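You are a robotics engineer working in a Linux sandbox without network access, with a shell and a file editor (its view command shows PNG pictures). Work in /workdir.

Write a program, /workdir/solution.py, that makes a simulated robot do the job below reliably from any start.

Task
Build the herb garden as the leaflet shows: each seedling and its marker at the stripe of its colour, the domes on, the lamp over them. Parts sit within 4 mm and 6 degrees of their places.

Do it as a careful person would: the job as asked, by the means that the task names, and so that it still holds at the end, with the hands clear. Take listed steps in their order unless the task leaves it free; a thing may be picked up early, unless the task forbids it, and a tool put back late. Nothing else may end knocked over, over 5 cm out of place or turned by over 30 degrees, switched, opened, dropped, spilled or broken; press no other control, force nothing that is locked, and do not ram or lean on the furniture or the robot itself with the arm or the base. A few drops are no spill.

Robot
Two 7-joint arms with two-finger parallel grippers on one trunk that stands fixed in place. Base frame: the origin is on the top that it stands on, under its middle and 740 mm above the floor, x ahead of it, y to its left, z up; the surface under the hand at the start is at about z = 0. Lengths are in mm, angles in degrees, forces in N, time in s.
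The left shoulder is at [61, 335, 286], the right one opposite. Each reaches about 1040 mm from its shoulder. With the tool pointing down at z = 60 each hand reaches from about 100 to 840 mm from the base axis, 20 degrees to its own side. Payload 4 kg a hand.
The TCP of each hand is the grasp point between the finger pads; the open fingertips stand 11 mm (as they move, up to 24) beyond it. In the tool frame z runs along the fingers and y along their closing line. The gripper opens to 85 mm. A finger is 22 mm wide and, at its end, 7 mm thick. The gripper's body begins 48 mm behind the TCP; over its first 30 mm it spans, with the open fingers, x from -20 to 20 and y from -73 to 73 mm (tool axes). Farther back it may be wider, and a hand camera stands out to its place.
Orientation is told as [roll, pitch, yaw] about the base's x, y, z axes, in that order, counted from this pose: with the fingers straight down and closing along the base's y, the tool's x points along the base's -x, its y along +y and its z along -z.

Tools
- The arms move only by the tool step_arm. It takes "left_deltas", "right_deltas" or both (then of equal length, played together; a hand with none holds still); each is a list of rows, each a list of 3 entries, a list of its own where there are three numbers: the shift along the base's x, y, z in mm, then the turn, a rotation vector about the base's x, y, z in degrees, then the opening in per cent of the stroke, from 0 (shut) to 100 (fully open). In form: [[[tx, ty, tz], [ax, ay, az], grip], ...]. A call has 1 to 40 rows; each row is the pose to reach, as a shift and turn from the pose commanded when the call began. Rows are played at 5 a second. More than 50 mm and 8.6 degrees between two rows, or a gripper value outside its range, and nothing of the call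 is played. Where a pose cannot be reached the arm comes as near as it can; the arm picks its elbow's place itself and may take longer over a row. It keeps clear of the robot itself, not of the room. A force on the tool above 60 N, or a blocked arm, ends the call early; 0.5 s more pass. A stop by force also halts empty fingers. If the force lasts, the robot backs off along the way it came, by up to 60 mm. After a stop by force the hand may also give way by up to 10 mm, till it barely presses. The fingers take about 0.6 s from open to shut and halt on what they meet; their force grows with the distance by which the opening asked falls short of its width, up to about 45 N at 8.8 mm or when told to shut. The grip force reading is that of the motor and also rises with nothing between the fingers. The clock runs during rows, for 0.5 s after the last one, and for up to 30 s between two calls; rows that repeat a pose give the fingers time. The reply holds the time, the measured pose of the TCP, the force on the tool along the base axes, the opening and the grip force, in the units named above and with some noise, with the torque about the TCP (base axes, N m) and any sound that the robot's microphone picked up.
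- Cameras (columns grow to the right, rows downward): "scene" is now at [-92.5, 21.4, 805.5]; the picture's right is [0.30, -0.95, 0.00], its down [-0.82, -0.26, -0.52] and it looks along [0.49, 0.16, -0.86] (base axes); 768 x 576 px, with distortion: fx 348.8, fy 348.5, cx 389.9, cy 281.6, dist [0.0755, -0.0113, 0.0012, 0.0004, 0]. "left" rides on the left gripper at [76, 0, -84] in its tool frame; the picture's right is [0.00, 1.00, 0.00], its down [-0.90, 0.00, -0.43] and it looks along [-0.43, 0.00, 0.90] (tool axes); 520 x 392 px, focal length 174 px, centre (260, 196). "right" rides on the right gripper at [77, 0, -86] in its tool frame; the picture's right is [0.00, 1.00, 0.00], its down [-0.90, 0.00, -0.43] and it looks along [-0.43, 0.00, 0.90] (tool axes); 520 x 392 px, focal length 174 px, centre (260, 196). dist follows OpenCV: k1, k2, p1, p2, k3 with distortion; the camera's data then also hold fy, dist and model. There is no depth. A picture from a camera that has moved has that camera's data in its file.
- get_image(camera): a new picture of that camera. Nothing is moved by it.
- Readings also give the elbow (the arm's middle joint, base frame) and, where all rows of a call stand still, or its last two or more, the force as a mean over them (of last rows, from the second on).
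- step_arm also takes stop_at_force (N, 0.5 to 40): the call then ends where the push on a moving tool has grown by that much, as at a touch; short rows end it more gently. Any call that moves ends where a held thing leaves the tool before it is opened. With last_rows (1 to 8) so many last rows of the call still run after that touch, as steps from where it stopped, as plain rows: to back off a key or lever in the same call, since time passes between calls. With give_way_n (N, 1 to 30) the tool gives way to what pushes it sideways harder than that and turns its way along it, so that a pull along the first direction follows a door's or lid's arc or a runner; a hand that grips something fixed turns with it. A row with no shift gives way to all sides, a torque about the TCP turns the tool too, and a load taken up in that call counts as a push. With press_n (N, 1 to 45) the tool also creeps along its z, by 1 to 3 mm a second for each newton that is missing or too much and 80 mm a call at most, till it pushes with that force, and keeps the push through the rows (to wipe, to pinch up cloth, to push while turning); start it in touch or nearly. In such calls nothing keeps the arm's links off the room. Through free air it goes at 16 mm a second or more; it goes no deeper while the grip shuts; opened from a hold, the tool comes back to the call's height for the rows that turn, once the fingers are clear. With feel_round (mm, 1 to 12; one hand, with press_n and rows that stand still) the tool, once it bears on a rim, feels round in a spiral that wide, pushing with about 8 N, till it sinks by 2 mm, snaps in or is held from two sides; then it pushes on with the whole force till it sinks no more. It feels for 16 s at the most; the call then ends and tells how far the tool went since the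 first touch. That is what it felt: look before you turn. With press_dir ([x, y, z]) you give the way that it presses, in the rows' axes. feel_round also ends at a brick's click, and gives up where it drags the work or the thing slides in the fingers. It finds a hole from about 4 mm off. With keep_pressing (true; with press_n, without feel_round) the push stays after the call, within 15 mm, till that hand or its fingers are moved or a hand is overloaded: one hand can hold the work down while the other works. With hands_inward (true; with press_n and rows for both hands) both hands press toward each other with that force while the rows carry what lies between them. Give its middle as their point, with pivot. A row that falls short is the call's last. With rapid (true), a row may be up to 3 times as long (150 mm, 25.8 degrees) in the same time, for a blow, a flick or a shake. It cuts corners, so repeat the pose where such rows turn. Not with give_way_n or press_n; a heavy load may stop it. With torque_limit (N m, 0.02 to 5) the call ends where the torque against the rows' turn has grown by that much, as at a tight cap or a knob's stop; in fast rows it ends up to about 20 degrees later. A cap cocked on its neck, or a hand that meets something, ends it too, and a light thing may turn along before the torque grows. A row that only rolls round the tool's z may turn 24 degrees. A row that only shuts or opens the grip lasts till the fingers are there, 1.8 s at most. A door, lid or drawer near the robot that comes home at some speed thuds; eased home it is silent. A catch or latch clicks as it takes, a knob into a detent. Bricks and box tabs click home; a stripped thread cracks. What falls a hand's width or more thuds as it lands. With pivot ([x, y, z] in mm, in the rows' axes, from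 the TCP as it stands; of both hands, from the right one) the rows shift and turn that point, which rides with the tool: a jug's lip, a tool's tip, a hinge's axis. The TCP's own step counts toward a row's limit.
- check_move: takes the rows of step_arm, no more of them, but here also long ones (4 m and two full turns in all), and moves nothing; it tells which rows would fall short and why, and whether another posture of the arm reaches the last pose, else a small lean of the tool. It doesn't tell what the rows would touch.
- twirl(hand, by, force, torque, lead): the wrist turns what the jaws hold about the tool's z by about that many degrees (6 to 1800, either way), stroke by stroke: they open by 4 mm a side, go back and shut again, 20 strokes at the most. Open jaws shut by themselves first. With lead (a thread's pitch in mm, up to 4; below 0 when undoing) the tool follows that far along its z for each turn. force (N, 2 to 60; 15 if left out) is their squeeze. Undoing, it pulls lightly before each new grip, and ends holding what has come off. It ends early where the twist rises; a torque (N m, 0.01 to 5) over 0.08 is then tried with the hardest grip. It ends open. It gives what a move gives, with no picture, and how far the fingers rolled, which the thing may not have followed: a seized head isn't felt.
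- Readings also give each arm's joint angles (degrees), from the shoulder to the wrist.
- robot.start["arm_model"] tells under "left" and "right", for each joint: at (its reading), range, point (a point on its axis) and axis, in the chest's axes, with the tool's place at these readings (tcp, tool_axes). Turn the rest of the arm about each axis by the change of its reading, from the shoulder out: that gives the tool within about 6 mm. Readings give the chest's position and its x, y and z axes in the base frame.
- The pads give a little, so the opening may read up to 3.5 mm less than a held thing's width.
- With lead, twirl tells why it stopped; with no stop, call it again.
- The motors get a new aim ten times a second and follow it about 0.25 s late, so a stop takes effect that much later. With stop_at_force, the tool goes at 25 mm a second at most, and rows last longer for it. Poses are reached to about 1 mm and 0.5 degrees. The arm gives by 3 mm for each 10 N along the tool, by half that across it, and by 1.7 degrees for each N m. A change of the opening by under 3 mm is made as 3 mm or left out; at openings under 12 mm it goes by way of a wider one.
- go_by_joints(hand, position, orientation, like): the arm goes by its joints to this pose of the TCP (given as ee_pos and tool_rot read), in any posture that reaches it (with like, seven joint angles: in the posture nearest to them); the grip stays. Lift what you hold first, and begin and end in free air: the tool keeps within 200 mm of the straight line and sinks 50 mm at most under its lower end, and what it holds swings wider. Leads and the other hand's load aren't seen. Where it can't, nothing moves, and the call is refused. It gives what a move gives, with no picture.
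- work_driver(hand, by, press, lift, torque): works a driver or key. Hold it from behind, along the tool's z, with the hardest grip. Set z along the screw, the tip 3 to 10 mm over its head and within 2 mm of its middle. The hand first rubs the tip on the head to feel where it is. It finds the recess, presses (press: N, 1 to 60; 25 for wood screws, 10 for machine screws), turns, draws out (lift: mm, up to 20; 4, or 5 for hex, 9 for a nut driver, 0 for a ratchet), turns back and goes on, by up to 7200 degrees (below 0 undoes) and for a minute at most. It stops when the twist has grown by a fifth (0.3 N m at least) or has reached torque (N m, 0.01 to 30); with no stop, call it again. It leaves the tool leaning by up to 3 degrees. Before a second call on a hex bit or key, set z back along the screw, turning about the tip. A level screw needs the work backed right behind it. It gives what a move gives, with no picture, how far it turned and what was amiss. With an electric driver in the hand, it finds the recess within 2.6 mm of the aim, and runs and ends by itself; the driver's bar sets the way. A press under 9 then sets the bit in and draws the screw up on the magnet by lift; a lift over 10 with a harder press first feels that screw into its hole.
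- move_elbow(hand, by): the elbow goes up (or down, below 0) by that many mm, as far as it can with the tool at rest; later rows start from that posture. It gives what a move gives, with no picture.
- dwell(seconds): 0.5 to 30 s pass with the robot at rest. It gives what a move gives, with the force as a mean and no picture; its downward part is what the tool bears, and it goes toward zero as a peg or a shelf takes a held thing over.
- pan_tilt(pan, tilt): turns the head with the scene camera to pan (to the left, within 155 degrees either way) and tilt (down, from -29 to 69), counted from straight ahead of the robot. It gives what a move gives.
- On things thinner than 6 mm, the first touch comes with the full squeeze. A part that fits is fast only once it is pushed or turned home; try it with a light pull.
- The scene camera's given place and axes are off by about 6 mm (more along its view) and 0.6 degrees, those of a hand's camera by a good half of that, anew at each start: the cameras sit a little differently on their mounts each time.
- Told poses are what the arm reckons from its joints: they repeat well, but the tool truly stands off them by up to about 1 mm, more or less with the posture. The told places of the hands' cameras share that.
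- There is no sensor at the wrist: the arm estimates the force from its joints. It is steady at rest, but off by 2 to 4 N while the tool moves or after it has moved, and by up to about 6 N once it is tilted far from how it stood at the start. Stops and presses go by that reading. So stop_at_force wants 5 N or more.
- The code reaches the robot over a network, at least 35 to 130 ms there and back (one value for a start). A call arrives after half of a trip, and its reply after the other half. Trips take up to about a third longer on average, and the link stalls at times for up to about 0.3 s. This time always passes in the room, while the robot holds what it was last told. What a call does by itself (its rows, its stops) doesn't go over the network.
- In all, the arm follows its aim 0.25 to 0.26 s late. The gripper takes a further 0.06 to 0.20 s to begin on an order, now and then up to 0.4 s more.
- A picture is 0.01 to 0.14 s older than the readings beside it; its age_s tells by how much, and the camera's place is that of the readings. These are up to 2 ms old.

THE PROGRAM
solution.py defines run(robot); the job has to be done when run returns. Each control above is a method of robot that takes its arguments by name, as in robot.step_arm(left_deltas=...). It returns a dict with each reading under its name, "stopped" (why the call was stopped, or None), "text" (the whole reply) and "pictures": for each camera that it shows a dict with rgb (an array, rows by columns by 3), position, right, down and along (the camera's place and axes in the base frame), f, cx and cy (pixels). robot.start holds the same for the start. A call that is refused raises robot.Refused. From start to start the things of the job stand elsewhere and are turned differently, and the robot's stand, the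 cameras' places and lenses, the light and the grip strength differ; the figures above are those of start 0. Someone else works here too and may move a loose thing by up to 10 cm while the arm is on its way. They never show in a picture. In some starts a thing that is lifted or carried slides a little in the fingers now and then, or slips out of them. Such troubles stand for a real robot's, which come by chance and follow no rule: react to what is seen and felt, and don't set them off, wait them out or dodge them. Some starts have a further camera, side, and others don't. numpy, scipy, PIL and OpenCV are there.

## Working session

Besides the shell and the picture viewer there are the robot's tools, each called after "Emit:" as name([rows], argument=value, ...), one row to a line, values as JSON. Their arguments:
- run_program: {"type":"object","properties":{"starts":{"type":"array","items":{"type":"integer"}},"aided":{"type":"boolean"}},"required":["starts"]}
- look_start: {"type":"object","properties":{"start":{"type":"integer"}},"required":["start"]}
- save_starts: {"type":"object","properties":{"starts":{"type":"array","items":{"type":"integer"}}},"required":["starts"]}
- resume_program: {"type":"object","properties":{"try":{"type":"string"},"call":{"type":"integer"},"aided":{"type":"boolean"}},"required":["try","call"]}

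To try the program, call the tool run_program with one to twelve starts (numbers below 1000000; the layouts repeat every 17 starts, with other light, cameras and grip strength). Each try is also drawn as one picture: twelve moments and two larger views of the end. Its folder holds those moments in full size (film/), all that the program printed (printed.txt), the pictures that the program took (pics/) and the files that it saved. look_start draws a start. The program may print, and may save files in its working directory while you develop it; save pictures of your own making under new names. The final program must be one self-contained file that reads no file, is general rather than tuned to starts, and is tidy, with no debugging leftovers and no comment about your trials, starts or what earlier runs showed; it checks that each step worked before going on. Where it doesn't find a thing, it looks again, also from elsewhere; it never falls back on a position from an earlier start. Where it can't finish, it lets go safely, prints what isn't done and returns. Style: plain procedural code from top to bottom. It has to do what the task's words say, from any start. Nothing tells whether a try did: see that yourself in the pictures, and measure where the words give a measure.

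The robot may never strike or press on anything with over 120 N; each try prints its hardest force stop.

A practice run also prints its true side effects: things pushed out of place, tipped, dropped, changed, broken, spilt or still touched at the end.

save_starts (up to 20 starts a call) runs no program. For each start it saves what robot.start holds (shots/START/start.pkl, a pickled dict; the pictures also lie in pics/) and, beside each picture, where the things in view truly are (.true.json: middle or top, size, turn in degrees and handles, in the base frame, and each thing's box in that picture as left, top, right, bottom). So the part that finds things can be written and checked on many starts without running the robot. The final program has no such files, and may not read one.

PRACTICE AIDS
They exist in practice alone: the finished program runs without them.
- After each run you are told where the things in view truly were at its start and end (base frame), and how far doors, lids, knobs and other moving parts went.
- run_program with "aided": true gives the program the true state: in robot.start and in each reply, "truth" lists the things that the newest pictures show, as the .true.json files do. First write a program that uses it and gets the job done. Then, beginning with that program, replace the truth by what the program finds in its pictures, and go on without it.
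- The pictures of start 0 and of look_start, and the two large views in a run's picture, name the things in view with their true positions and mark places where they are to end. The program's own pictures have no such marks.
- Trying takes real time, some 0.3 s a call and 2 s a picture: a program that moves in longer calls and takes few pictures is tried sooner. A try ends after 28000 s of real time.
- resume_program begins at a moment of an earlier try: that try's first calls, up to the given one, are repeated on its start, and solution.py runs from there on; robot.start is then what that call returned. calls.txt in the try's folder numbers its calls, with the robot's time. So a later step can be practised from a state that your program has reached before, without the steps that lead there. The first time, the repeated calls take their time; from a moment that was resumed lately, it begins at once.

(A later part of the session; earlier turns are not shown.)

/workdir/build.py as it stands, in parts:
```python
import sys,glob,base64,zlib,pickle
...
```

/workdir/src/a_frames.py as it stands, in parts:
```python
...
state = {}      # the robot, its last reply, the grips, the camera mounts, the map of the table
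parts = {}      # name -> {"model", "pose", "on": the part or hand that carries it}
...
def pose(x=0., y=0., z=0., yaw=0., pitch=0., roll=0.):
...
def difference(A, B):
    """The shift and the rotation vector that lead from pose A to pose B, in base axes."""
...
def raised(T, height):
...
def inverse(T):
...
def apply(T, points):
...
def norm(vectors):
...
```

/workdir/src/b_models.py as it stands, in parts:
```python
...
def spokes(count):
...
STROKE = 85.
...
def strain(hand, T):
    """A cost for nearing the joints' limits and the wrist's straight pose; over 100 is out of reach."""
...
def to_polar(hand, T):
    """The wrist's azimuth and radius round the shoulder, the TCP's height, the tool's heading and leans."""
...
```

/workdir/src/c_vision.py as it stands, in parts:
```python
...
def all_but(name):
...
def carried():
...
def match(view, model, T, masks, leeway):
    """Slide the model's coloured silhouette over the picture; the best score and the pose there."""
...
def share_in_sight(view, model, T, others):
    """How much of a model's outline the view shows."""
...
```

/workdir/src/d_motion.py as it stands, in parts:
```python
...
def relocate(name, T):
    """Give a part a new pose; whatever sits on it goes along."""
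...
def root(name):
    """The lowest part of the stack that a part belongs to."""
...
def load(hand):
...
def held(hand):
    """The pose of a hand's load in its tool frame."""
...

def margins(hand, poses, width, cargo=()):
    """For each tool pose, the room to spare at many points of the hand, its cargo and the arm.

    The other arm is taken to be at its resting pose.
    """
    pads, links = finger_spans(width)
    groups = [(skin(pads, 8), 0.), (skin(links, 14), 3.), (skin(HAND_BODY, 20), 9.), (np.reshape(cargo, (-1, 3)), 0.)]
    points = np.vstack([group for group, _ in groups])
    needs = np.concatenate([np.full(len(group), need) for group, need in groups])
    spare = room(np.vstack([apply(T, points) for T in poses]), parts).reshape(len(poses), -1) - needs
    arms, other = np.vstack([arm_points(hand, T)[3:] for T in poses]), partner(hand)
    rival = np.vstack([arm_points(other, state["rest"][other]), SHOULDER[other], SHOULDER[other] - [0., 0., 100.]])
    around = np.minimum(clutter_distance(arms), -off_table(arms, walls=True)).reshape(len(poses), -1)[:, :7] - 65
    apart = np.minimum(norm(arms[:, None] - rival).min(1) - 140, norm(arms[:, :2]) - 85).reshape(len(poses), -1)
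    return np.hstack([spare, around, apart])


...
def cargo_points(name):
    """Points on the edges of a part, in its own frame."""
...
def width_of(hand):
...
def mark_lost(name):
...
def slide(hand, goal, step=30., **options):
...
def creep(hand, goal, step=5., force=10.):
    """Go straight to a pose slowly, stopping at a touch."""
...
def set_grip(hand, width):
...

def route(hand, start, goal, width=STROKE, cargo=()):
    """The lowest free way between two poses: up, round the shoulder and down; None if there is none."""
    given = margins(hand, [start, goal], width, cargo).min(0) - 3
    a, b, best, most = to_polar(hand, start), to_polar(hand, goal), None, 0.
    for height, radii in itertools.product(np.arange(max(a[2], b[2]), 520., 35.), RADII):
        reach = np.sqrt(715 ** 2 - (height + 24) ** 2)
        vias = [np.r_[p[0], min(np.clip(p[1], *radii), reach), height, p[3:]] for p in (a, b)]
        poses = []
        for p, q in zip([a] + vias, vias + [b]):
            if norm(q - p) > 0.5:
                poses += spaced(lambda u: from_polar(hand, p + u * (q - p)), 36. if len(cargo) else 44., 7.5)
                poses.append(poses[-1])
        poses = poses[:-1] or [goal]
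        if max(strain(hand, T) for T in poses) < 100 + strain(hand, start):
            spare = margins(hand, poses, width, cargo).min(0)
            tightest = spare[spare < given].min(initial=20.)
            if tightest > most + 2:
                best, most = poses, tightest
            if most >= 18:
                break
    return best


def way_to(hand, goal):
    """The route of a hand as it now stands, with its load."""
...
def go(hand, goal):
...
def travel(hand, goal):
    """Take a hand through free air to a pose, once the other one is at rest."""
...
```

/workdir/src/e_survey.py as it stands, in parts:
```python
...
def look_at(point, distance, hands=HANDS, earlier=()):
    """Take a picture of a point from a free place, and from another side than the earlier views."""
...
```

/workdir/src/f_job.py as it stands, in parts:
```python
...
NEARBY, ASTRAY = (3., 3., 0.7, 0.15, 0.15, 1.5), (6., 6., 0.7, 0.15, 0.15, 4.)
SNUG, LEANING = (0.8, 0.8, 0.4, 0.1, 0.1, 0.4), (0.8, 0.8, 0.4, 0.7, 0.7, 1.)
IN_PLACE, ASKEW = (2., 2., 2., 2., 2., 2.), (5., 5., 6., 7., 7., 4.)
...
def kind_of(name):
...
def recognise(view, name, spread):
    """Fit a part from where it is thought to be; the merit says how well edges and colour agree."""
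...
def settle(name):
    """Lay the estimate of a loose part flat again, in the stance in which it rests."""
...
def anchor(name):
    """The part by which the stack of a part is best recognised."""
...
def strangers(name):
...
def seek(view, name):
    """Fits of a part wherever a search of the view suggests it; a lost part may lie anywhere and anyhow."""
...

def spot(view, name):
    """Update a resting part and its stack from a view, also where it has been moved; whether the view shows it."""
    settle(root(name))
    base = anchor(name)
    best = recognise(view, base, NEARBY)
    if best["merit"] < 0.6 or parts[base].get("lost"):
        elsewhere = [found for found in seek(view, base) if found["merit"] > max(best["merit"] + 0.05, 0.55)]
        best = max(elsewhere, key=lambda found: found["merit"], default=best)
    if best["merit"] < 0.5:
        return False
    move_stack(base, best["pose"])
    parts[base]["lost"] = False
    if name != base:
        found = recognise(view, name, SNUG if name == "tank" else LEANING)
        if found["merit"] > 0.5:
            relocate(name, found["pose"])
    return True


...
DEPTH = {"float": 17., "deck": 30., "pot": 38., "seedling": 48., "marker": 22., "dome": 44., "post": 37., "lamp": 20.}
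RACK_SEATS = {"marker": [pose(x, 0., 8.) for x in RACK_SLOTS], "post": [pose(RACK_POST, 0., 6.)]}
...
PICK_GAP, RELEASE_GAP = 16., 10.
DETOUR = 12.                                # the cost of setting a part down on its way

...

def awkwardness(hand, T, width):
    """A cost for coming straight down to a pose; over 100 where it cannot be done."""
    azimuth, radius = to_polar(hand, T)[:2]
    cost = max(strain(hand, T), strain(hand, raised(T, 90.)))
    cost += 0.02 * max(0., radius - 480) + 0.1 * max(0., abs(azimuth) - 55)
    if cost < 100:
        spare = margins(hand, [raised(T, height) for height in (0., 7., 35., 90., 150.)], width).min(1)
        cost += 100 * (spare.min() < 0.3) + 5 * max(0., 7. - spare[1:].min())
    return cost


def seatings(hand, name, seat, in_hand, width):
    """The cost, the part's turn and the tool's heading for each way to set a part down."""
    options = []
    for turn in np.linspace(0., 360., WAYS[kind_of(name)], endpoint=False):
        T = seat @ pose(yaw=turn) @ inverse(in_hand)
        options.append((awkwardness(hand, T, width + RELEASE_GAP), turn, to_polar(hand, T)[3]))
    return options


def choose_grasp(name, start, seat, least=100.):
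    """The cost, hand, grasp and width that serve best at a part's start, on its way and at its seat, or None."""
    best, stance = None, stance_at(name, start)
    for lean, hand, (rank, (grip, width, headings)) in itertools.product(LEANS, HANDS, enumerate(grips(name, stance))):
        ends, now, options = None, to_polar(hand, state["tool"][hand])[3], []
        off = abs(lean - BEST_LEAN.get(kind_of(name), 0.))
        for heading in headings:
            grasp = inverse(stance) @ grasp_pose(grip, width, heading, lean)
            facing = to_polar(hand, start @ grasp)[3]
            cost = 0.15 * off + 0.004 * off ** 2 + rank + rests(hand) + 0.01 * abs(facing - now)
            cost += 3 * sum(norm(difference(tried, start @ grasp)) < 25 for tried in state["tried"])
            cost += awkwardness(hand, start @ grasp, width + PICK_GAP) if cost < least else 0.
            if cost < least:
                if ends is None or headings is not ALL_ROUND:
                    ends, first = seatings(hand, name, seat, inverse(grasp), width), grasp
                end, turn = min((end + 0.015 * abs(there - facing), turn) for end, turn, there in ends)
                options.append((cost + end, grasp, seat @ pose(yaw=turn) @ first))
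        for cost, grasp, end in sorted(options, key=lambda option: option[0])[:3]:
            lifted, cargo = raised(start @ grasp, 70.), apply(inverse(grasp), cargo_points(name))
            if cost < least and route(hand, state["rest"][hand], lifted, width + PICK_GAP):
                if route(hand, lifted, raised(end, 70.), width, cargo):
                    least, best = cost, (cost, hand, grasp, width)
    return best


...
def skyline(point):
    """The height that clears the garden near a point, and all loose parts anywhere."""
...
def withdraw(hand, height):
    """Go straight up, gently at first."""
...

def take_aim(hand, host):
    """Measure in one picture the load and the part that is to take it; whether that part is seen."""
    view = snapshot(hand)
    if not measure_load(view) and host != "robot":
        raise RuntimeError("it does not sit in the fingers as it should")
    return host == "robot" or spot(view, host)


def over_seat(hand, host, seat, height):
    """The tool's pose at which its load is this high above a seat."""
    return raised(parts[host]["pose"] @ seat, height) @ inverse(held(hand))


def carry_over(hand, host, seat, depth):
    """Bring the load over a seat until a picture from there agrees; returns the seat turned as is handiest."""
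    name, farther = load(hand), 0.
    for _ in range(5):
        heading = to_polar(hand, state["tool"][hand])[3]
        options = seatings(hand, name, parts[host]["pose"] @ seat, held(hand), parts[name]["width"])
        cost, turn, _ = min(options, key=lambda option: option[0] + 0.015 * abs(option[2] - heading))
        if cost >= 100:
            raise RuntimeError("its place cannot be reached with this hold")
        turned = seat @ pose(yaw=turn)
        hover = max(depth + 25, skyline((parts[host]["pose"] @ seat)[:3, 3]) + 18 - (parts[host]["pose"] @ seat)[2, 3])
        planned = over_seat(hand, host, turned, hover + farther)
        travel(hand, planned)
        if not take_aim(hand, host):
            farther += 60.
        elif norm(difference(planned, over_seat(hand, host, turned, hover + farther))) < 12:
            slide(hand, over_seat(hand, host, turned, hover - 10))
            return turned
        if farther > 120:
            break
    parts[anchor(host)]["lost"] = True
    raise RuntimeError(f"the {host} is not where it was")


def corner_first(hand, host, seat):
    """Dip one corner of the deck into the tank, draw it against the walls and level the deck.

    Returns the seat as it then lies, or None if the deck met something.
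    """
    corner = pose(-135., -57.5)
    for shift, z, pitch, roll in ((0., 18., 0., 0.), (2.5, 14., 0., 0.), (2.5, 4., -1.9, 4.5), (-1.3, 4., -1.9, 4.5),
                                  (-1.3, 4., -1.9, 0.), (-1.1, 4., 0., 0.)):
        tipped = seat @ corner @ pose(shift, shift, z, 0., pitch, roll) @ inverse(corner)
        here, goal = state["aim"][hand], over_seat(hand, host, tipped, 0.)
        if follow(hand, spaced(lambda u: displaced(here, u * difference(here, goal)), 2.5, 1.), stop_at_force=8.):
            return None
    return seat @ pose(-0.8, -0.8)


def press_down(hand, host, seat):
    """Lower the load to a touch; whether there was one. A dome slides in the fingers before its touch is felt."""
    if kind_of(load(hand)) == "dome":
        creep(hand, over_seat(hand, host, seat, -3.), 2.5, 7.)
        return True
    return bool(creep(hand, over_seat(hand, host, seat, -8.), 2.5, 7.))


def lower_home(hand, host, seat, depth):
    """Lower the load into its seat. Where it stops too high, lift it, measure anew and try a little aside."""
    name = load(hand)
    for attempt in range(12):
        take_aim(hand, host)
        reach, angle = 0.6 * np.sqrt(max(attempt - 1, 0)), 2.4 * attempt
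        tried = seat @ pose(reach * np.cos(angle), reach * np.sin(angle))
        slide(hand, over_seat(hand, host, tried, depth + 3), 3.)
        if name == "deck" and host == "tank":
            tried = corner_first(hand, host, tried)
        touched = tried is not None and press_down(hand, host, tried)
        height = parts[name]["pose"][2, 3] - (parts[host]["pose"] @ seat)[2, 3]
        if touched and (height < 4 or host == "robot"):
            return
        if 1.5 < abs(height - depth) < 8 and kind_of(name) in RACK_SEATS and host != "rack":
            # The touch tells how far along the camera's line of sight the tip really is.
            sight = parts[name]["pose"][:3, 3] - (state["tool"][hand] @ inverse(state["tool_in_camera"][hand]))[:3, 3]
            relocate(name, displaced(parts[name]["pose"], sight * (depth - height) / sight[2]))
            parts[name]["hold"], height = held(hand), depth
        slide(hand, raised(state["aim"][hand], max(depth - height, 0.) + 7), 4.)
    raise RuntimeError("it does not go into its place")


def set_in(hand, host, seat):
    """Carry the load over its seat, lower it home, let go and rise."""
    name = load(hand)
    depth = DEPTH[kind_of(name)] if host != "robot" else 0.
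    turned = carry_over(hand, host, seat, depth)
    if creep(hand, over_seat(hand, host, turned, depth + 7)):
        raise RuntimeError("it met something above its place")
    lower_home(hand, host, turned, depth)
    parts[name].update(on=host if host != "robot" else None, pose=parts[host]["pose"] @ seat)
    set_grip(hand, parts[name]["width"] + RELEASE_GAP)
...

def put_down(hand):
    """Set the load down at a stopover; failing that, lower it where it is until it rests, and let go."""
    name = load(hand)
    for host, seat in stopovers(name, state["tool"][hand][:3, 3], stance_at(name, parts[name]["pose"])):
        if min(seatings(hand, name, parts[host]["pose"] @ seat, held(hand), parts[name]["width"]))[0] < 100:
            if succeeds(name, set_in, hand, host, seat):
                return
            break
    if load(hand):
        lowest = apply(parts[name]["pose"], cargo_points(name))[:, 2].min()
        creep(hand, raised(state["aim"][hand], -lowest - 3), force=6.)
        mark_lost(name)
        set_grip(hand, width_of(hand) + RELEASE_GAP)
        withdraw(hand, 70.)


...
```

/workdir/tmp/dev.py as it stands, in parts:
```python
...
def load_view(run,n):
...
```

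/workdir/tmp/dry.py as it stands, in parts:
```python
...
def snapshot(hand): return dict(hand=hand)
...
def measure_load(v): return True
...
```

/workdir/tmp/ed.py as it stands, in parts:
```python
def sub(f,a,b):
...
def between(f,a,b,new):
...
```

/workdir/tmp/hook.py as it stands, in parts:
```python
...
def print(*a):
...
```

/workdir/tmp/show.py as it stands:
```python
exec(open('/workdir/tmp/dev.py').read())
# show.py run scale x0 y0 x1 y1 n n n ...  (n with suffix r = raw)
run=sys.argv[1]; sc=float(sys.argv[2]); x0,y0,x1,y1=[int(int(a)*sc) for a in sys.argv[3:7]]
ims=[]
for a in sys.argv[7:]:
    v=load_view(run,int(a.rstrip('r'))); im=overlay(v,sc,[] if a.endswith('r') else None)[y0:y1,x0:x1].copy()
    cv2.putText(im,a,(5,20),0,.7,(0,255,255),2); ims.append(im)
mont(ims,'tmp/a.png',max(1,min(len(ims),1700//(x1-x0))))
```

```bash
cd /workdir && cat tmp/dev.py; cat src/e_survey.py; cat tmp/ed.py
```

```text
import sys,glob,pickle,time; sys.path[:0]=['/workdir','/workdir/tmp']
exec(''.join(open(f).read() for f in sorted(glob.glob('/workdir/src/*.py'))))
exec(open('/workdir/tmp/hook.py').read()); RESUME=None; del print
from truth import *
from mont import mont
def overlay(view,sc=1.7,names=None):
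    im=cv2.resize(view['image'][:,:,::-1].astype(np.uint8),None,fx=sc,fy=sc,interpolation=cv2.INTER_CUBIC)
    for n in (parts if names is None else names):
        p=parts[n]; P,_=visible_edges(view,p['model'],p['pose'],all_but(n))
        for u in project(view,apply(p['pose'],P)): cv2.circle(im,(int((u[0]+.5)*sc),int((u[1]+.5)*sc)),0 if sc<2.5 else 1,(0,255,0),-1)
    return im
def load_view(run,n):
    d=pickle.load(open(f'{run}/v_{n:04d}.pkl','rb')); load_state(d); LOG['truth']=d['truth']
    return make_view(d['hand'],d['pic'],width_of(d['hand']))


# ---------------------------------------------------------------- looking round

def look_at(point, distance, hands=HANDS, earlier=()):
    """Take a picture of a point from a free place, and from another side than the earlier views."""
    options = []
    for hand, heading, lean in itertools.product(hands, range(0, 360, 20), (-15., 0., 15.)):
        T = pose(yaw=heading, pitch=lean) @ CAMERA_AHEAD
        T[:3, 3] = point - apply(T @ inverse(state["tool_in_camera"][hand]), [0., -0.1 * distance, distance])
        away = difference(state["tool"][hand], T)
        likeness = sum(max(0., 100. - norm(difference(view["tool"], T)[3:])) for view in earlier)
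        options.append((strain(hand, T) + 0.01 * norm(away[:3]) + 0.02 * norm(away[3:]) + 0.1 * (likeness + abs(lean)),
                        hand, T))
    for _, hand, T in sorted(options, key=lambda option: option[0]):
        if strain(hand, T) < 60 and margins(hand, [T], STROKE).min() > 25 and route(hand, state["tool"][hand], T):
            state["grip"][hand] = 100.
            travel(hand, T)
            return snapshot(hand)
    return None


def hiding_places(near):
    """Points of the table to look at: unexplained low things first, then a grid, the nearest first."""
    clutter_distance(np.zeros((1, 3)))
    heights = (state["clutter"] < 0).sum(2)
    labels, count = ndimage.label(heights > 0)
    lumps = [GRID_CORNER[:2] + CELL * np.argwhere(labels == i).mean(0) for i in range(1, count + 1)
             if heights[labels == i].max() * CELL < 150]
    grid = np.array(list(itertools.product(np.arange(80., 800., 220.), np.arange(-880., 900., 220.))))
    spots = sorted(grid[off_table(grid) < 0], key=lambda spot: norm(spot - near[:2]))
    return [np.r_[spot, 30.] for spot in lumps + spots]


def missing():
    return [name for kind in WANTED for name in names_of(kind) if name not in parts]


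def survey_from_above():
    """Bring both arms into their upright posture and picture the table from above."""
    for hand in sorted(HANDS, key=lambda hand: SIDE[hand] * state["tool"][hand][1, 3]):
        state["rest"][hand] = from_polar(hand, [0., 330., 330., -SIDE[hand] * 100., 0., 0.])
        go_by_joints(hand, state["rest"][hand])
    views = [snapshot(hand) for hand in HANDS]
    for hand in HANDS:
        travel(hand, from_polar(hand, [-SIDE[hand] * 40., 400., 340., 0., 0., 0.]))
        views.append(snapshot(hand))
        for y in (60., 280., 500., 720.):
            row = (pose(x, SIDE[hand] * y, 355.) @ CAMERA_AHEAD for x in np.arange(640., 380., -20.))
            lookout = next((T for T in row if strain(hand, T) < 6 and margins(hand, [T], STROKE).min() > 25), None)
            if lookout is not None and way_to(hand, lookout):
                travel(hand, lookout)
                views.append(snapshot(hand))
        state["rest"][hand] = from_polar(hand, [0., 330., 340., 0., 0., 0.])
        retire(hand)
        views.append(snapshot(hand))
    return views


def read_colours(views, name, patches):
    """The herb whose colour each of three patches on a part has; by hue, purple < red < yellow."""
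    for attempt in range(5):
        hues = [[], [], []]
        for view, (i, patch) in itertools.product(views, enumerate(patches)):
            area = paint(view, [patch], parts[name]["pose"], np.zeros(view["clear"].shape, np.uint8)) > 0
            hue, strength, _ = cv2.cvtColor(view["image"], cv2.COLOR_RGB2HSV)[area & view["clear"]].T
            hues[i] += list(wrap(hue[strength > 0.25]))
        if min(map(len, hues)) > 30:
            middles = [np.median(hue) for hue in hues]
            if np.diff(np.sort(middles)).min() > 12:
                return [("thyme", "basil", "chives")[rank] for rank in np.argsort(np.argsort(middles))]
        view = look_at(apply(parts[name]["pose"], patches[1]["middle"]), 260., earlier=views[len(views) - attempt:])
        views += [view] if view else []
    raise RuntimeError(f"the colours on the {name} cannot be read")


def survey():
    """Find every part, calibrate the cameras and read the colours; returns the herbs in the deck's order."""
    views = survey_from_above()
    take_stock(views)
    adjust(views, 2.)
    for view in views:
        carve(view)
    for hand in HANDS:
        choose_rest(hand)
    for spot in hiding_places(np.array([300., 0.])):
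        view = missing() and look_at(spot, 330.)
        if view:
            views.append(view)
            take_stock(views)
    if missing():
        raise RuntimeError("not found: " + ", ".join(missing()))
    for hand in HANDS:
        close = []
        for distance in (250., 230., 250.):
            view = look_at(apply(parts["tank"]["pose"], [0., 0., 40.]), distance, [hand], close)
            close += [view] if view else []
        views += close
    calibrate(views)
    state["calibrated"] = True
    stripes = [box((x - 17, x + 17), (STRIPE_Y - 5, STRIPE_Y + 5), (5, 6)) for x in STATIONS]
    herbs = read_colours(views, "deck", stripes)
    markers = read_colours(views, "full rack", MODELS["full rack"][2:])
    rack = parts.pop("full rack")["pose"]
    parts["rack"] = dict(model=MODELS["rack"], pose=rack, on=None)
    contents = [(herb + " marker", pose(x, 0., 8.)) for herb, x in zip(markers, RACK_SLOTS)]
    for name, place in contents + [("post", pose(RACK_POST, 0., 6.))]:
        parts[name] = dict(model=MODELS[name], pose=rack @ place, on="rack")
    return herbs
def sub(f,a,b):
    f='/workdir/src/'+f if '/' not in f else f
    s=open(f).read(); assert s.count(a)==1,(f,s.count(a),a); open(f,'w').write(s.replace(a,b))
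def between(f,a,b,new):
    f='/workdir/src/'+f if '/' not in f else f
    s=open(f).read(); i=s.index(a); j=s.index(b,i) if b else len(s); open(f,'w').write(s[:i]+new+s[j:])
A,B,C,D,E,F='a_frames.py','b_models.py','c_vision.py','d_motion.py','e_survey.py','f_job.py'
```

```bash
cd /workdir && awk '/^== deck/,/^== pot 1/' runs/021_start51/log.txt | cut -c1-165 | grep -E "#" | tail -22; python3 tmp/show.py runs/021_start51 2 60 0 460 300 74r 77 88r 88
```

```text
  #67 step l t186 n18 [130.8, 550.8, 39.1] [0.0, -15.2, -101.9] F[0.9, -0.6, 1.5] w22.1 f0.1 q[-45, 37, 39, 133, -36, 39, 36] 
  #68 picture left
  #69 step l t187 n2 [131.2, 550.4, 34.7] [0.0, -15.2, -102.0] F[1.2, -0.7, 1.0] w22.1 f0.1 q[-46, 38, 38, 133, -37, 38, 37] 
  #70 step l t189 n2 [130.8, 550.7, 34.5] [-0.2, -14.8, -102.2] F[1.5, -0.9, 0.5] w6.0 f19.8 q[-46, 38, 38, 133, -37, 38, 37] 
  #71 step l t191 n6 [130.5, 551.4, 94.8] [0.0, -14.9, -102.2] F[1.3, -0.7, -2.1] w6.0 f20.9 q[-38, 29, 48, 130, -26, 48, 28] 
  #72 step l t201 n40 [321.1, 227.3, 383.8] [0.0, -14.5, 35.4] F[2.9, 0.9, -0.8] w6.0 f20.7 q[42, -9, 5, 102, 15, 83, 106] 
  #73 step l t204 n12 [285.6, 151.4, 139.8] [0.2, -14.7, 5.7] F[0.8, 1.0, -1.7] w6.0 f20.7 q[50, 9, -2, 138, 28, 28, 99] 
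  #74 picture left
  #75 step l t206 n2 [283.6, 151.9, 131.0] [0.7, -21.8, 5.1] F[1.5, 1.0, -0.5] w6.0 f20.3 q[69, 11, 10, 142, 47, 25, 73] 
  #76 step l t207 n2 [284.5, 152.1, 123.0] [0.8, -22.1, 5.0] F[2.8, 1.5, -0.6] w6.0 f20.3 q[70, 13, 12, 143, 51, 23, 69] 
  #77 picture left
  #78 step l t208 n2 [285.0, 151.0, 118.4] [0.8, -22.1, 5.0] F[2.2, 0.7, -0.3] w6.0 f20.5 q[71, 14, 12, 144, 53, 22, 67] 
  #79 step l t210 n6 [284.2, 151.5, 104.3] [0.8, -22.1, 5.1] F[1.9, 0.6, -0.5] w6.0 f20.4 q[73, 17, 16, 145, 60, 18, 59] 
  #80 step l t211 n3 [287.4, 148.8, 99.5] [0.8, -22.1, 5.0] F[1.7, 1.1, -0.7] w6.0 f20.3 q[73, 18, 17, 145, 62, 17, 57] 
  #81 step l t213 n5 [286.1, 148.9, 99.2] [-0.4, -24.5, 5.9] F[1.1, -0.3, -0.2] w6.0 f20.4 q[12, 45, -76, 145, 82, 69, 24] 
  #82 step l t214 n4 [285.3, 148.7, 99.0] [-0.4, -24.8, 5.7] F[0.8, 0.7, -1.2] w6.0 f19.9 q[12, 54, -86, 145, 81, 82, 21] 
  #83 step l t216 n3 [283.8, 152.0, 97.2] [-0.9, -22.2, 5.7] F[1.4, -2.2, -0.1] w6.0 f20.0 q[8, 53, -86, 145, 81, 78, 25] 
  #84 step l t217 n3 [282.8, 151.8, 89.8] [-0.1, -22.3, 5.4] F[0.4, -3.0, 3.1] w6.0 f21.3 q[10, 55, -85, 145, 82, 79, 23] 
  #85 step l t218 n5 [282.6, 151.7, 89.5] [0.0, -22.0, 5.4] F[0.5, -2.3, 1.4] w6.0 f20.0 q[9, 55, -85, 145, 82, 79, 24] stopped in row 3 (left hand): the force on th
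  #86 step l t219 n2 [282.7, 154.3, 89.4] [0.5, -21.9, 5.7] F[1.4, -0.3, 0.8] w16.1 f0.1 q[9, 55, -84, 145, 81, 79, 24] 
  #87 step l t221 n6 [282.0, 154.6, 144.4] [0.4, -21.8, 5.7] F[1.4, 0.8, -0.7] w16.1 f0.1 q[1, 48, -96, 140, 70, 80, 35] 
  #88 picture left
```

View /workdir/tmp/a.png

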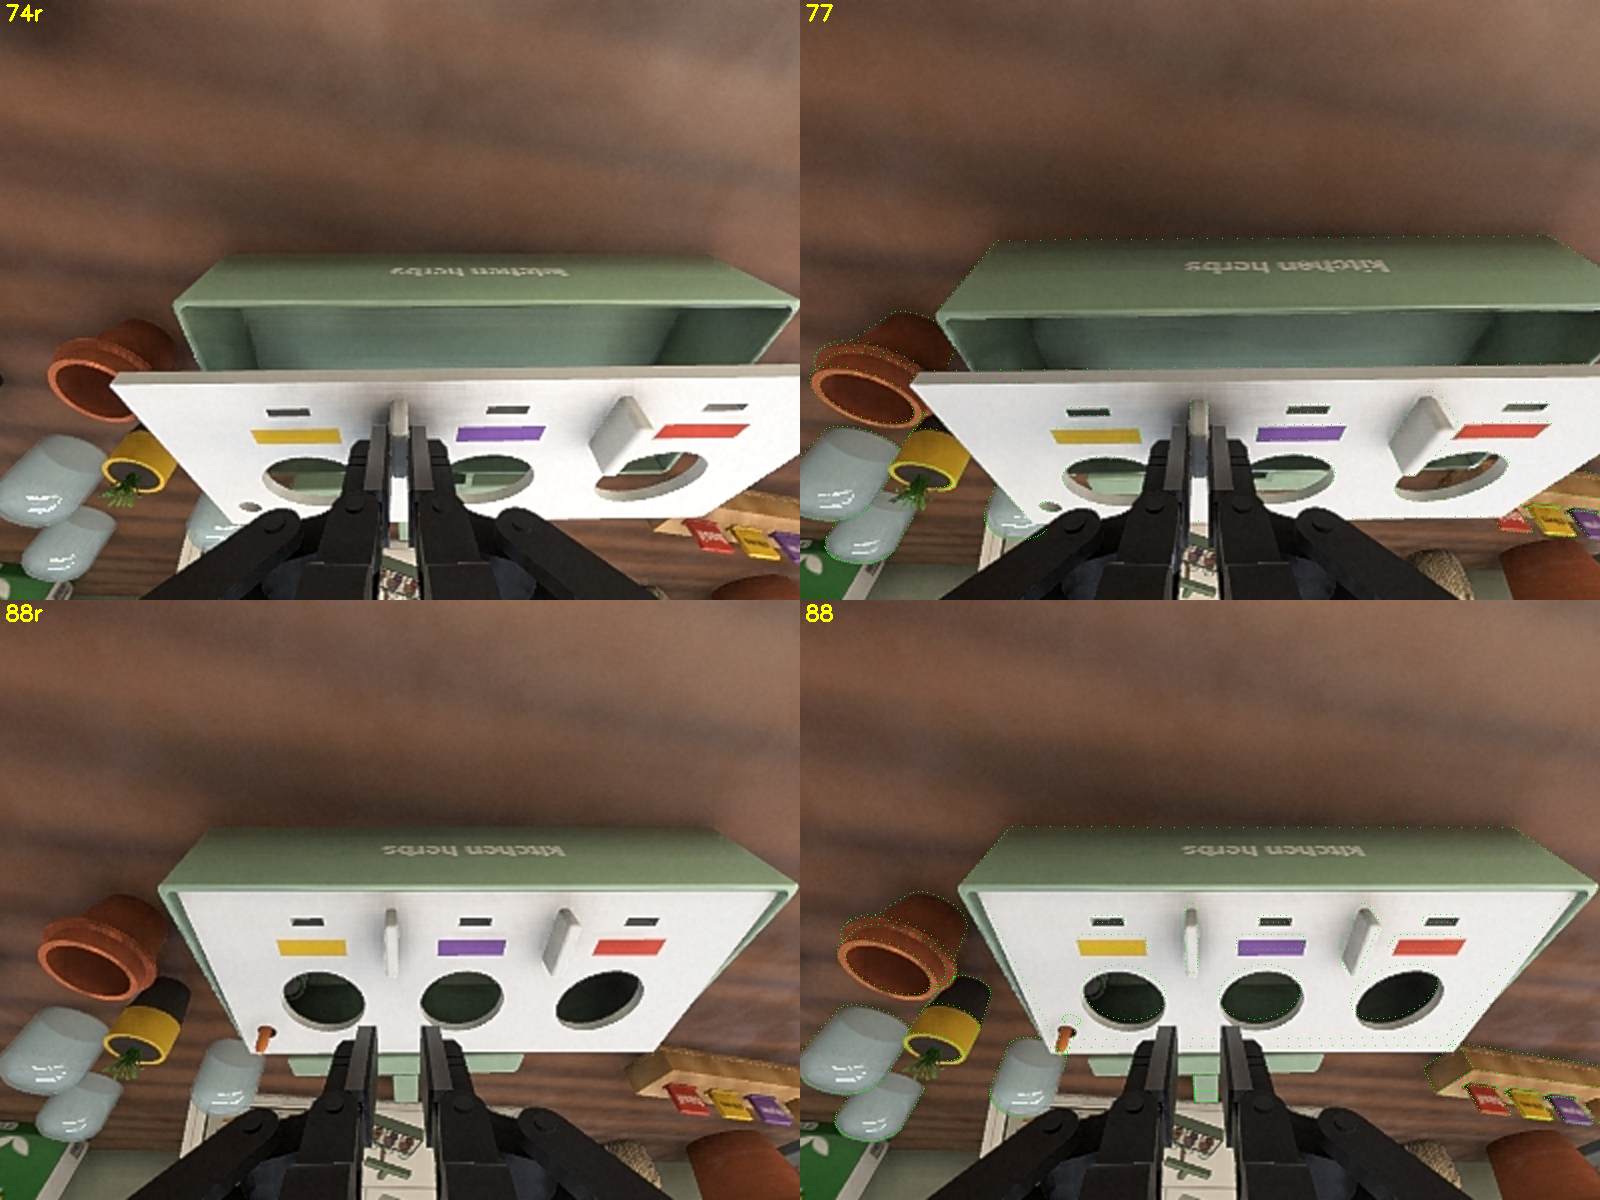

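```bash
cd /workdir && cat src/a_frames.py | sed -n 1,90p && cat > tmp/t14.py <<'E'
exec(open('/workdir/tmp/dev.py').read())
import collections,re
res=collections.defaultdict(list)
for run in sys.argv[1:]:
    lines=open(run+'/log.txt').read().split('\n')
    step=None
    for i,l in enumerate(lines):
        if l.startswith('== '): step=l.split()[1:3]
        m=re.match(r'  #(\d+) picture',l)
        if m and step and step[0] not in('inspect','end'):
            nxt=[x for x in lines[i+1:i+3] if x.startswith('    rec')]
            if not nxt: continue
            name=nxt[0][8:].split(' sp')[0]
            v=load_view(run,int(m.group(1)))
            ld=load(v['hand'])
            s=share_in_sight(v,parts[name]['model'],parts[name]['pose'],strangers(name))
            res[(kind_of(ld) if ld else '-',kind_of(name))].append(s)
for k,v in sorted(res.items()): print(k,len(v),np.percentile(v,[0,10,50,100]).round(2))
E
python3 tmp/t14.py runs/021_start4[6-9] runs/021_start5[2-7]
```

```text
"""Build the herb garden in the order of its leaflet.

The hands' cameras survey the table and calibrate themselves on what they see.
Each part is then looked at, picked up, measured in the fingers, set into its
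place under a force guard and checked in a further picture.
Lengths are in mm, angles in degrees, forces in N; poses are 4 x 4 matrices.
"""
import itertools

import cv2
import numpy as np
from scipy import ndimage
from scipy.spatial import ConvexHull
from scipy.spatial.transform import Rotation

HANDS = ("left", "right")
state = {}      # the robot, its last reply, the grips, the camera mounts, the map of the table
parts = {}      # name -> {"model", "pose", "on": the part or hand that carries it}


# ---------------------------------------------------------------- poses

def pose(x=0., y=0., z=0., yaw=0., pitch=0., roll=0.):
    T = np.eye(4)
    T[:3, :3] = Rotation.from_euler("xyz", [roll, pitch, yaw], degrees=True).as_matrix()
    T[:3, 3] = x, y, z
    return T


def twist(step):
    """The pose of a shift and a rotation vector."""
    T = np.eye(4)
    T[:3, :3] = Rotation.from_rotvec(step[3:], degrees=True).as_matrix()
    T[:3, 3] = step[:3]
    return T


def difference(A, B):
    """The shift and the rotation vector that lead from pose A to pose B, in base axes."""
    turn = Rotation.from_matrix(B[:3, :3] @ A[:3, :3].T).as_rotvec(degrees=True)
    return np.r_[B[:3, 3] - A[:3, 3], turn]


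def displaced(T, step):
    """A pose after a shift and a turn about its own origin, both in base axes."""
    moved = twist(np.r_[step, 0., 0., 0.][:6])
    moved[:3, :3] = moved[:3, :3] @ T[:3, :3]
    moved[:3, 3] += T[:3, 3]
    return moved


def raised(T, height):
    return displaced(T, [0., 0., height])


def inverse(T):
    return np.linalg.inv(T)


def apply(T, points):
    return np.asarray(points, float) @ T[:3, :3].T + T[:3, 3]


def norm(vectors):
    return np.linalg.norm(vectors, axis=-1)


def unit(vectors):
    return vectors / np.maximum(norm(vectors), 1e-9)[..., None]


def bearing(vector):
    return np.degrees(np.arctan2(vector[1], vector[0]))


def wrap(angle):
    return (angle + 180.) % 360. - 180.


def tilt(T):
    return np.degrees(np.arccos(np.clip(T[2, 2], -1., 1.)))


('-', 'deck') 187 [0.55 0.64 0.84 1.  ]
('-', 'dome') 63 [1. 1. 1. 1.]
('-', 'float') 20 [1. 1. 1. 1.]
('-', 'lamp') 20 [0.41 0.41 0.88 1.  ]
('-', 'pot') 60 [1. 1. 1. 1.]
('-', 'rack') 80 [0.5  0.51 0.74 1.  ]
('-', 'seedling') 60 [0.99 1.   1.   1.  ]
('-', 'tank') 10 [0.62 0.65 0.78 0.92]
('deck', 'tank') 20 [0.08 0.1  0.29 0.4 ]
('dome', 'deck') 62 [0.26 0.37 0.67 0.88]
('float', 'tank') 20 [0.48 0.57 0.72 0.96]
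('lamp', 'deck') 33 [0.11 0.14 0.24 0.66]
('marker', 'deck') 63 [0.37 0.44 0.61 0.85]
('post', 'deck') 20 [0.69 0.78 0.91 1.  ]
('pot', 'deck') 60 [0.35 0.46 0.64 0.93]
('seedling', 'deck') 60 [0.4  0.48 0.72 0.89]
```

```bash
cd /workdir && rm -rf src_bak2 && cp -r src src_bak2 && cat > tmp/e1.py <<'E'
exec(open('/workdir/tmp/ed.py').read())
# obstacles
sub(D,'def margins(hand, poses, width, cargo=()):','def margins(hand, poses, width, cargo=(), obstacles=parts):')
sub(D,'for T in poses]), parts).reshape','for T in poses]), obstacles).reshape')
sub(D,'def route(hand, start, goal, width=STROKE, cargo=()):','def route(hand, start, goal, width=STROKE, cargo=(), obstacles=parts):')
sub(D,'margins(hand, [start, goal], width, cargo).min(0)','margins(hand, [start, goal], width, cargo, obstacles).min(0)')
sub(D,'margins(hand, poses, width, cargo).min(0)','margins(hand, poses, width, cargo, obstacles).min(0)')
sub(F,'def awkwardness(hand, T, width):','def awkwardness(hand, T, width, obstacles=parts):')
sub(F,'''        spare = margins(hand, [raised(T, height) for height in (0., 7., 35., 90., 150.)], width).min(1)
''','''        spare = margins(hand, [raised(T, height) for height in (0., 7., 35., 90., 150.)], width, (), obstacles).min(1)
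''')
sub(F,'''        options.append((awkwardness(hand, T, width + RELEASE_GAP), turn, to_polar(hand, T)[3]))
''','''        cost = awkwardness(hand, T, width + RELEASE_GAP, all_but(name))
        cost += strain(hand, seat @ pose(0., 0., 0., 0., *DIP) @ inverse(in_hand)) if name == "deck" else 0.
        options.append((cost, turn, to_polar(hand, T)[3]))
''')
sub(F,'raised(end, 70.), width, cargo):','raised(end, 70.), width, cargo, all_but(name)):')
sub(F,'''DETOUR = 12. ''','''DIP = (-1.9, 4.5)                           # the deck's pitch and roll as its first corner enters the tank
DETOUR = 12. ''')
between(F,'def spot(view, name):','    if best["merit"] < 0.5:','''def in_plain_view(view, name):
    return share_in_sight(view, parts[name]["model"], parts[name]["pose"], strangers(name)) > 0.42


def spot(view, name):
    """Update a resting part and its stack from a view, also where it has been moved; whether the view shows it.

    A view of a few edges only may refine the pose, but is not trusted with a leap.
    """
    settle(root(name))
    base = anchor(name)
    best, lost = recognise(view, base, SNUG), parts[base].get("lost")
    if lost or (best["merit"] < 0.9 and in_plain_view(view, base)):
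        fits = [recognise(view, base, NEARBY)]
        if lost or max(best["merit"], fits[0]["merit"]) < 0.6:
            fits += seek(view, base)
        better = [found for found in fits if found["merit"] > max(best["merit"] + 0.05, 0.55)]
        best = max(better, key=lambda found: found["merit"], default=best)
''')
between(F,'def take_aim(hand, host):','def over_seat(','''def take_aim(view, host):
    """Measure in one picture the load and the part that is to take it; whether that part is seen."""
    if not measure_load(view) and host != "robot":
        raise RuntimeError("it does not sit in the fingers as it should")
    return host == "robot" or spot(view, host)


def look_past(view, host):
    """Take aim from a little aside, where the load hides least of its host; whether the host is seen."""
    hand, here, wanted = view["hand"], state["aim"][view["hand"]], [parts[host], parts[anchor(host)]]
    shifts = 110 * spokes(8) + [0., 0., 15.]
    shown = [sum(share_in_sight(view, part["model"], displaced(part["pose"], -shift), carried()) for part in wanted)
             for shift in shifts]
    for aside in (displaced(here, shift) for shift in shifts[np.argsort(shown)[::-1]]):
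        cargo = apply(held(hand), cargo_points(load(hand)))
        if strain(hand, aside) < strain(hand, here) + 20 and margins(hand, [aside], width_of(hand), cargo).min() > 15:
            if way_to(hand, aside):
                go(hand, aside)
                seen = take_aim(snapshot(hand), host)
                go(hand, here)
                return seen
    return False


''')
between(F,'def carry_over(','def corner_first(','''def handiest(hand, host, seat):
    """The seat turned in the way that suits the hand and its present hold best."""
    name, heading = load(hand), to_polar(hand, state["tool"][hand])[3]
    options = seatings(hand, name, parts[host]["pose"] @ seat, held(hand), parts[name]["width"])
    cost, turn, _ = min(options, key=lambda option: option[0] + 0.015 * abs(option[2] - heading))
    if cost >= 100:
        raise RuntimeError("its place cannot be reached with this hold")
    return seat @ pose(yaw=turn)


def carry_over(hand, host, seat, depth):
    """Bring the load over a seat until a picture agrees; returns the seat as it is to be taken."""
    for trip in range(6):
        turned, place = handiest(hand, host, seat), (parts[host]["pose"] @ seat)[:3, 3]
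        goal = over_seat(hand, host, turned, max(depth + 25, skyline(place) + 18 - place[2]))
        if trip and norm(difference(state["tool"][hand], goal)) < 12:
            slide(hand, raised(goal, -10.))
            return turned
        travel(hand, goal)
        view = snapshot(hand)
        seen = take_aim(view, host)
        if host != "robot" and not (seen and in_plain_view(view, anchor(host))):
            if not look_past(view, host) and not seen:
                break
    parts[anchor(host)]["lost"] = True
    raise RuntimeError(f"the {host} is not where it was")


''')
sub(F,'''((0., 18., 0., 0.), (2.5, 14., 0., 0.), (2.5, 4., -1.9, 4.5), (-1.3, 4., -1.9, 4.5),
                                  (-1.3, 4., -1.9, 0.), (-1.1, 4., 0., 0.)):''','''((0., 18., 0., 0.), (2.5, 14., 0., 0.), (2.5, 4., *DIP), (-1.3, 4., *DIP),
                                  (-1.3, 4., DIP[0], 0.), (-1.1, 4., 0., 0.)):''')
between(F,'def press_down(','def put_down(','''def press_down(hand, host, seat):
    """Lower the load to a touch; whether there was one.

    A dome slides in the fingers before its touch is felt, and the deck may pivot in them unfelt.
    """
    if kind_of(load(hand)) == "dome":
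        creep(hand, over_seat(hand, host, seat, -3.), 2.5, 7.)
        return True
    touched = creep(hand, over_seat(hand, host, seat, -8.), 2.5, 7.)
    if load(hand) == "deck":
        measure_load(snapshot(hand))
    return bool(touched)


def lower_home(hand, host, seat, depth, attempt):
    """Lower the load into its seat, farther aside with each attempt; if it does not go home, lift it again."""
    name = load(hand)
    take_aim(snapshot(hand), host)
    reach, angle = 0.6 * np.sqrt(max(attempt - 1, 0)), 2.4 * attempt
    tried = seat @ pose(reach * np.cos(angle), reach * np.sin(angle))
    slide(hand, over_seat(hand, host, tried, depth + 3), 3.)
    if name == "deck" and host == "tank":
        tried = corner_first(hand, host, tried)
    touched = tried is not None and press_down(hand, host, tried)
    off = difference(parts[host]["pose"] @ seat, parts[name]["pose"])
    height = off[2]
    if touched and (host == "robot" or (height < 4 and norm(off[3:5]) < 2.2)):
        return True
    if 1.5 < abs(height - depth) < 8 and kind_of(name) in RACK_SEATS and host != "rack":
        # The touch tells how far along the camera's line of sight the tip really is.
        sight = parts[name]["pose"][:3, 3] - (state["tool"][hand] @ inverse(state["tool_in_camera"][hand]))[:3, 3]
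        relocate(name, displaced(parts[name]["pose"], sight * (depth - height) / sight[2]))
        parts[name]["hold"], height = held(hand), depth
    slide(hand, raised(state["aim"][hand], max(depth - height, 0.) + 7), 4.)
    return False


def set_in(hand, host, seat):
    """Carry the load over its seat, lower it home, let go and rise."""
    name = load(hand)
    depth = DEPTH[kind_of(name)] if host != "robot" else 0.
    for attempt in range(12):
        if attempt % 4 == 0:
            turned = carry_over(hand, host, seat, depth)
            if creep(hand, over_seat(hand, host, turned, depth + 7)):
                raise RuntimeError("it met something above its place")
        if lower_home(hand, host, turned, depth, attempt):
            parts[name].update(on=host if host != "robot" else None, pose=parts[host]["pose"] @ seat)
            set_grip(hand, parts[name]["width"] + RELEASE_GAP)
            withdraw(hand, 55.)
            return
    raise RuntimeError("it does not go into its place")


def sits(view, name, host, seat):
    """Whether a part is in its seat, by this view or by further ones; if not, it is noted as askew or lost."""
    views, askew = [view], None
    while view:
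        spot(view, host)
        expected = parts[host]["pose"] @ seat
        relocate(name, expected)
        for spread in (IN_PLACE, ASKEW):
            found = recognise(view, name, spread)
            off = difference(expected, found["pose"])
            if found["merit"] > 0.55 and np.less([norm(off[:2]), abs(off[2]), norm(off[3:])], PLAY.get(name, PLAY[""])).all():
                return True
            if found["merit"] > (askew["merit"] if askew else 0.55):
                askew = found
        view = len(views) < 3 and look_at(apply(expected, parts[name]["model"][0]["middle"]), 240., earlier=views)
        views.append(view)
    if askew:
        relocate(name, askew["pose"])
    else:
        mark_lost(name)
    return False


''')
sub(F,'''            if found["merit"] > 0.55 and np.less([norm(off[:2]), abs(off[2]), norm(off[3:])], PLAY.get(name, PLAY[""])).all():
''','''            if found["merit"] > 0.55 and norm(off[:2]) < aside and abs(off[2]) < above and norm(off[3:]) < turn:
''')
sub(F,'''    views, askew = [view], None
''','''    # The deck on the tank's rim leans but little; the lamp hangs on a post that has play in its socket.
    aside, above, turn = {"deck": (3.5, 3., 2.), "lamp": (9., 8., 7.)}.get(name, (3.5, 4., 5.))
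    views, askew = [view], None
''')
E
python3 tmp/e1.py && python3 build.py && cat tmp/dry.py && cat tmp/stats.py | head -40
```

```text
1815 lines
# dry run of the planner with perfect motion and no pictures
exec(open('/workdir/tmp/dev.py').read())
import builtins
print=builtins.print
class Mock:
    class Refused(Exception): pass
    def __init__(s): s.t=0; s.rows=0
    def reply(s,**k):
        r=dict(state['reply']); r['stopped']=None; r['t']=s.t
        for h in HANDS:
            T=k.get(h,state['tool'][h]); r[h+'_ee_pos']=T[:3,3].tolist()
            r[h+'_tool_rot']=Rotation.from_matrix((T@TOLD_DOWN)[:3,:3]).as_euler('xyz',degrees=True).tolist()
            r[h+'_elbow']=posture(h,T)[1].tolist()
            w=state['grip'][h]*STROKE/100
            r[h+'_grip_width']=max(w,s.w.get(h,0)) if w<s.w.get(h,0) else w
        return r
    w={}
    def step_arm(s,**k):
        h='left' if 'left_deltas' in k else 'right'; s.t+=.2*len(k[h+'_deltas'])+.7
        return s.reply(**{h:state['aim'][h]})
    def go_by_joints(s,hand,position,orientation,like):
        return s.reply(**{hand:pose(*position,*orientation[::-1])@TOLD_DOWN})
def dry_setup(f):
    d=pickle.load(open(f,'rb')); load_state(d); state['robot']=Mock(); Mock.w={}; state['tried']=[]
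    bare = ndimage.binary_opening(state["bare"].reshape(GRID_SHAPE)[:, :, 0], iterations=2)
    labels, count = ndimage.label(ndimage.binary_dilation(bare, iterations=3))
    state["table"] = table_sides(GRID_CORNER[:2] + CELL * np.argwhere(bare & (labels == 1 + np.argmax(np.bincount(labels.ravel())[1:]))))
    return d
def snapshot(hand): return dict(hand=hand)
def spot(view,name): return True
def review(*a): pass
def measure_load(v): return True
def sits(*a): return True
def holds(h): return True
def lower_home(hand,host,seat,depth): slide(hand,over_seat(hand,host,seat,0.))
def pick_up(name,hand,grasp,width,f=pick_up):
    Mock.w[hand]=width; f(name,hand,grasp,width)
def dry(run,only=None):
    d=dry_setup(run+'/s_float.pkl')
    if 'rest' not in state:
        state['rest']={h:from_polar(h,[0,330,340,0,0,0]) for h in HANDS}
    for h in HANDS: choose_rest(h)
    print(run,'rest',[to_polar(h,state['rest'][h])[0].round() for h in HANDS])
    for n,h,t in leaflet(d['herbs']):
        if not _install(n,h,t): print('FAILED',n); break
    print('  sim',round(state['robot'].t))
if __name__=='__main__' and len(sys.argv)>1 and sys.argv[0].endswith('dry.py'):
    for r in sys.argv[1:]: dry(r)
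import sys,re,glob,os,collections,numpy as np
M=collections.defaultdict(list); S=collections.defaultdict(list); H=collections.defaultdict(list); W=collections.defaultdict(list); Dp=collections.defaultdict(list); N=collections.defaultdict(list)
kind=lambda n:n.rstrip(' 123').split()[-1]
nums=lambda s:[float(x) for x in re.findall(r'-?\d+\.?\d*',s)]
for run in sys.argv[1:]:
    f=run+'/log.txt' if os.path.exists(run+'/log.txt') else run+'/printed.txt'; cur=None; w=None
    for l in open(f):
        if m:=re.match(r'== (.*) call',l): cur=kind(m[1]); N[cur].append(0)
        if m:=re.match(r'    rec (.*) sp(\S+) m(\S+) s(\S+) n(\S+)',l): M[kind(m[1]),m[2]].append(float(m[3]))
        if m:=re.search(r' w(\d+\.\d)',l): w=float(m[1])
        if m:=re.match(r'    held (.*?) \[(.*?)\] d\[(.*?)\]',l): H[kind(m[1])].append([nums(m[2])[0]]+nums(m[3])); W[kind(m[1])].append(w)
        if m:=re.match(r'    rec (.*) sp2.0 m(\S+) s\S+ n\S+ d(.*)',l): S[kind(m[1])+('*' if cur=='inspect' else '')].append([float(m[2])]+nums(m[3]))
        if m:=re.match(r'   depth (\d+) \[(.*)\]',l): Dp[cur].append(nums(m[2])); N[cur][-1]+=1
q=lambda a,p=(0,5,50):np.percentile(a,p).round(2).tolist()
for k in sorted(M):
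    if k[1] in('3.0','0.8'): print('merit',k,len(M[k]),q(M[k],(0,2,5,20,50)))
for k in H: a=np.array(H[k]); print('held',k,len(a),'sup',q(a[:,0]),'w',q(W[k],(0,50,100)),'maxd',abs(a[:,1:]).max(0).tolist())
for k in Dp: a=np.array(Dp[k]); b=a[a[:,2]<5]; print('depth',k,dict(collections.Counter(N[k])),'z',q(b[:,2],(0,50,100)),'xy sd',a[:,:2].std(0).round(2).tolist())
for k in S: a=np.array(S[k]); print('seated',k,len(a),'sup',q(a[:,0]),'xy',np.linalg.norm(a[:,1:3],axis=1).max().round(1),'z',q(a[:,3],(0,50,100)),'tilt',np.linalg.norm(a[:,4:6],axis=1).max().round(1),'yaw',abs(a[:,6]).max())
```

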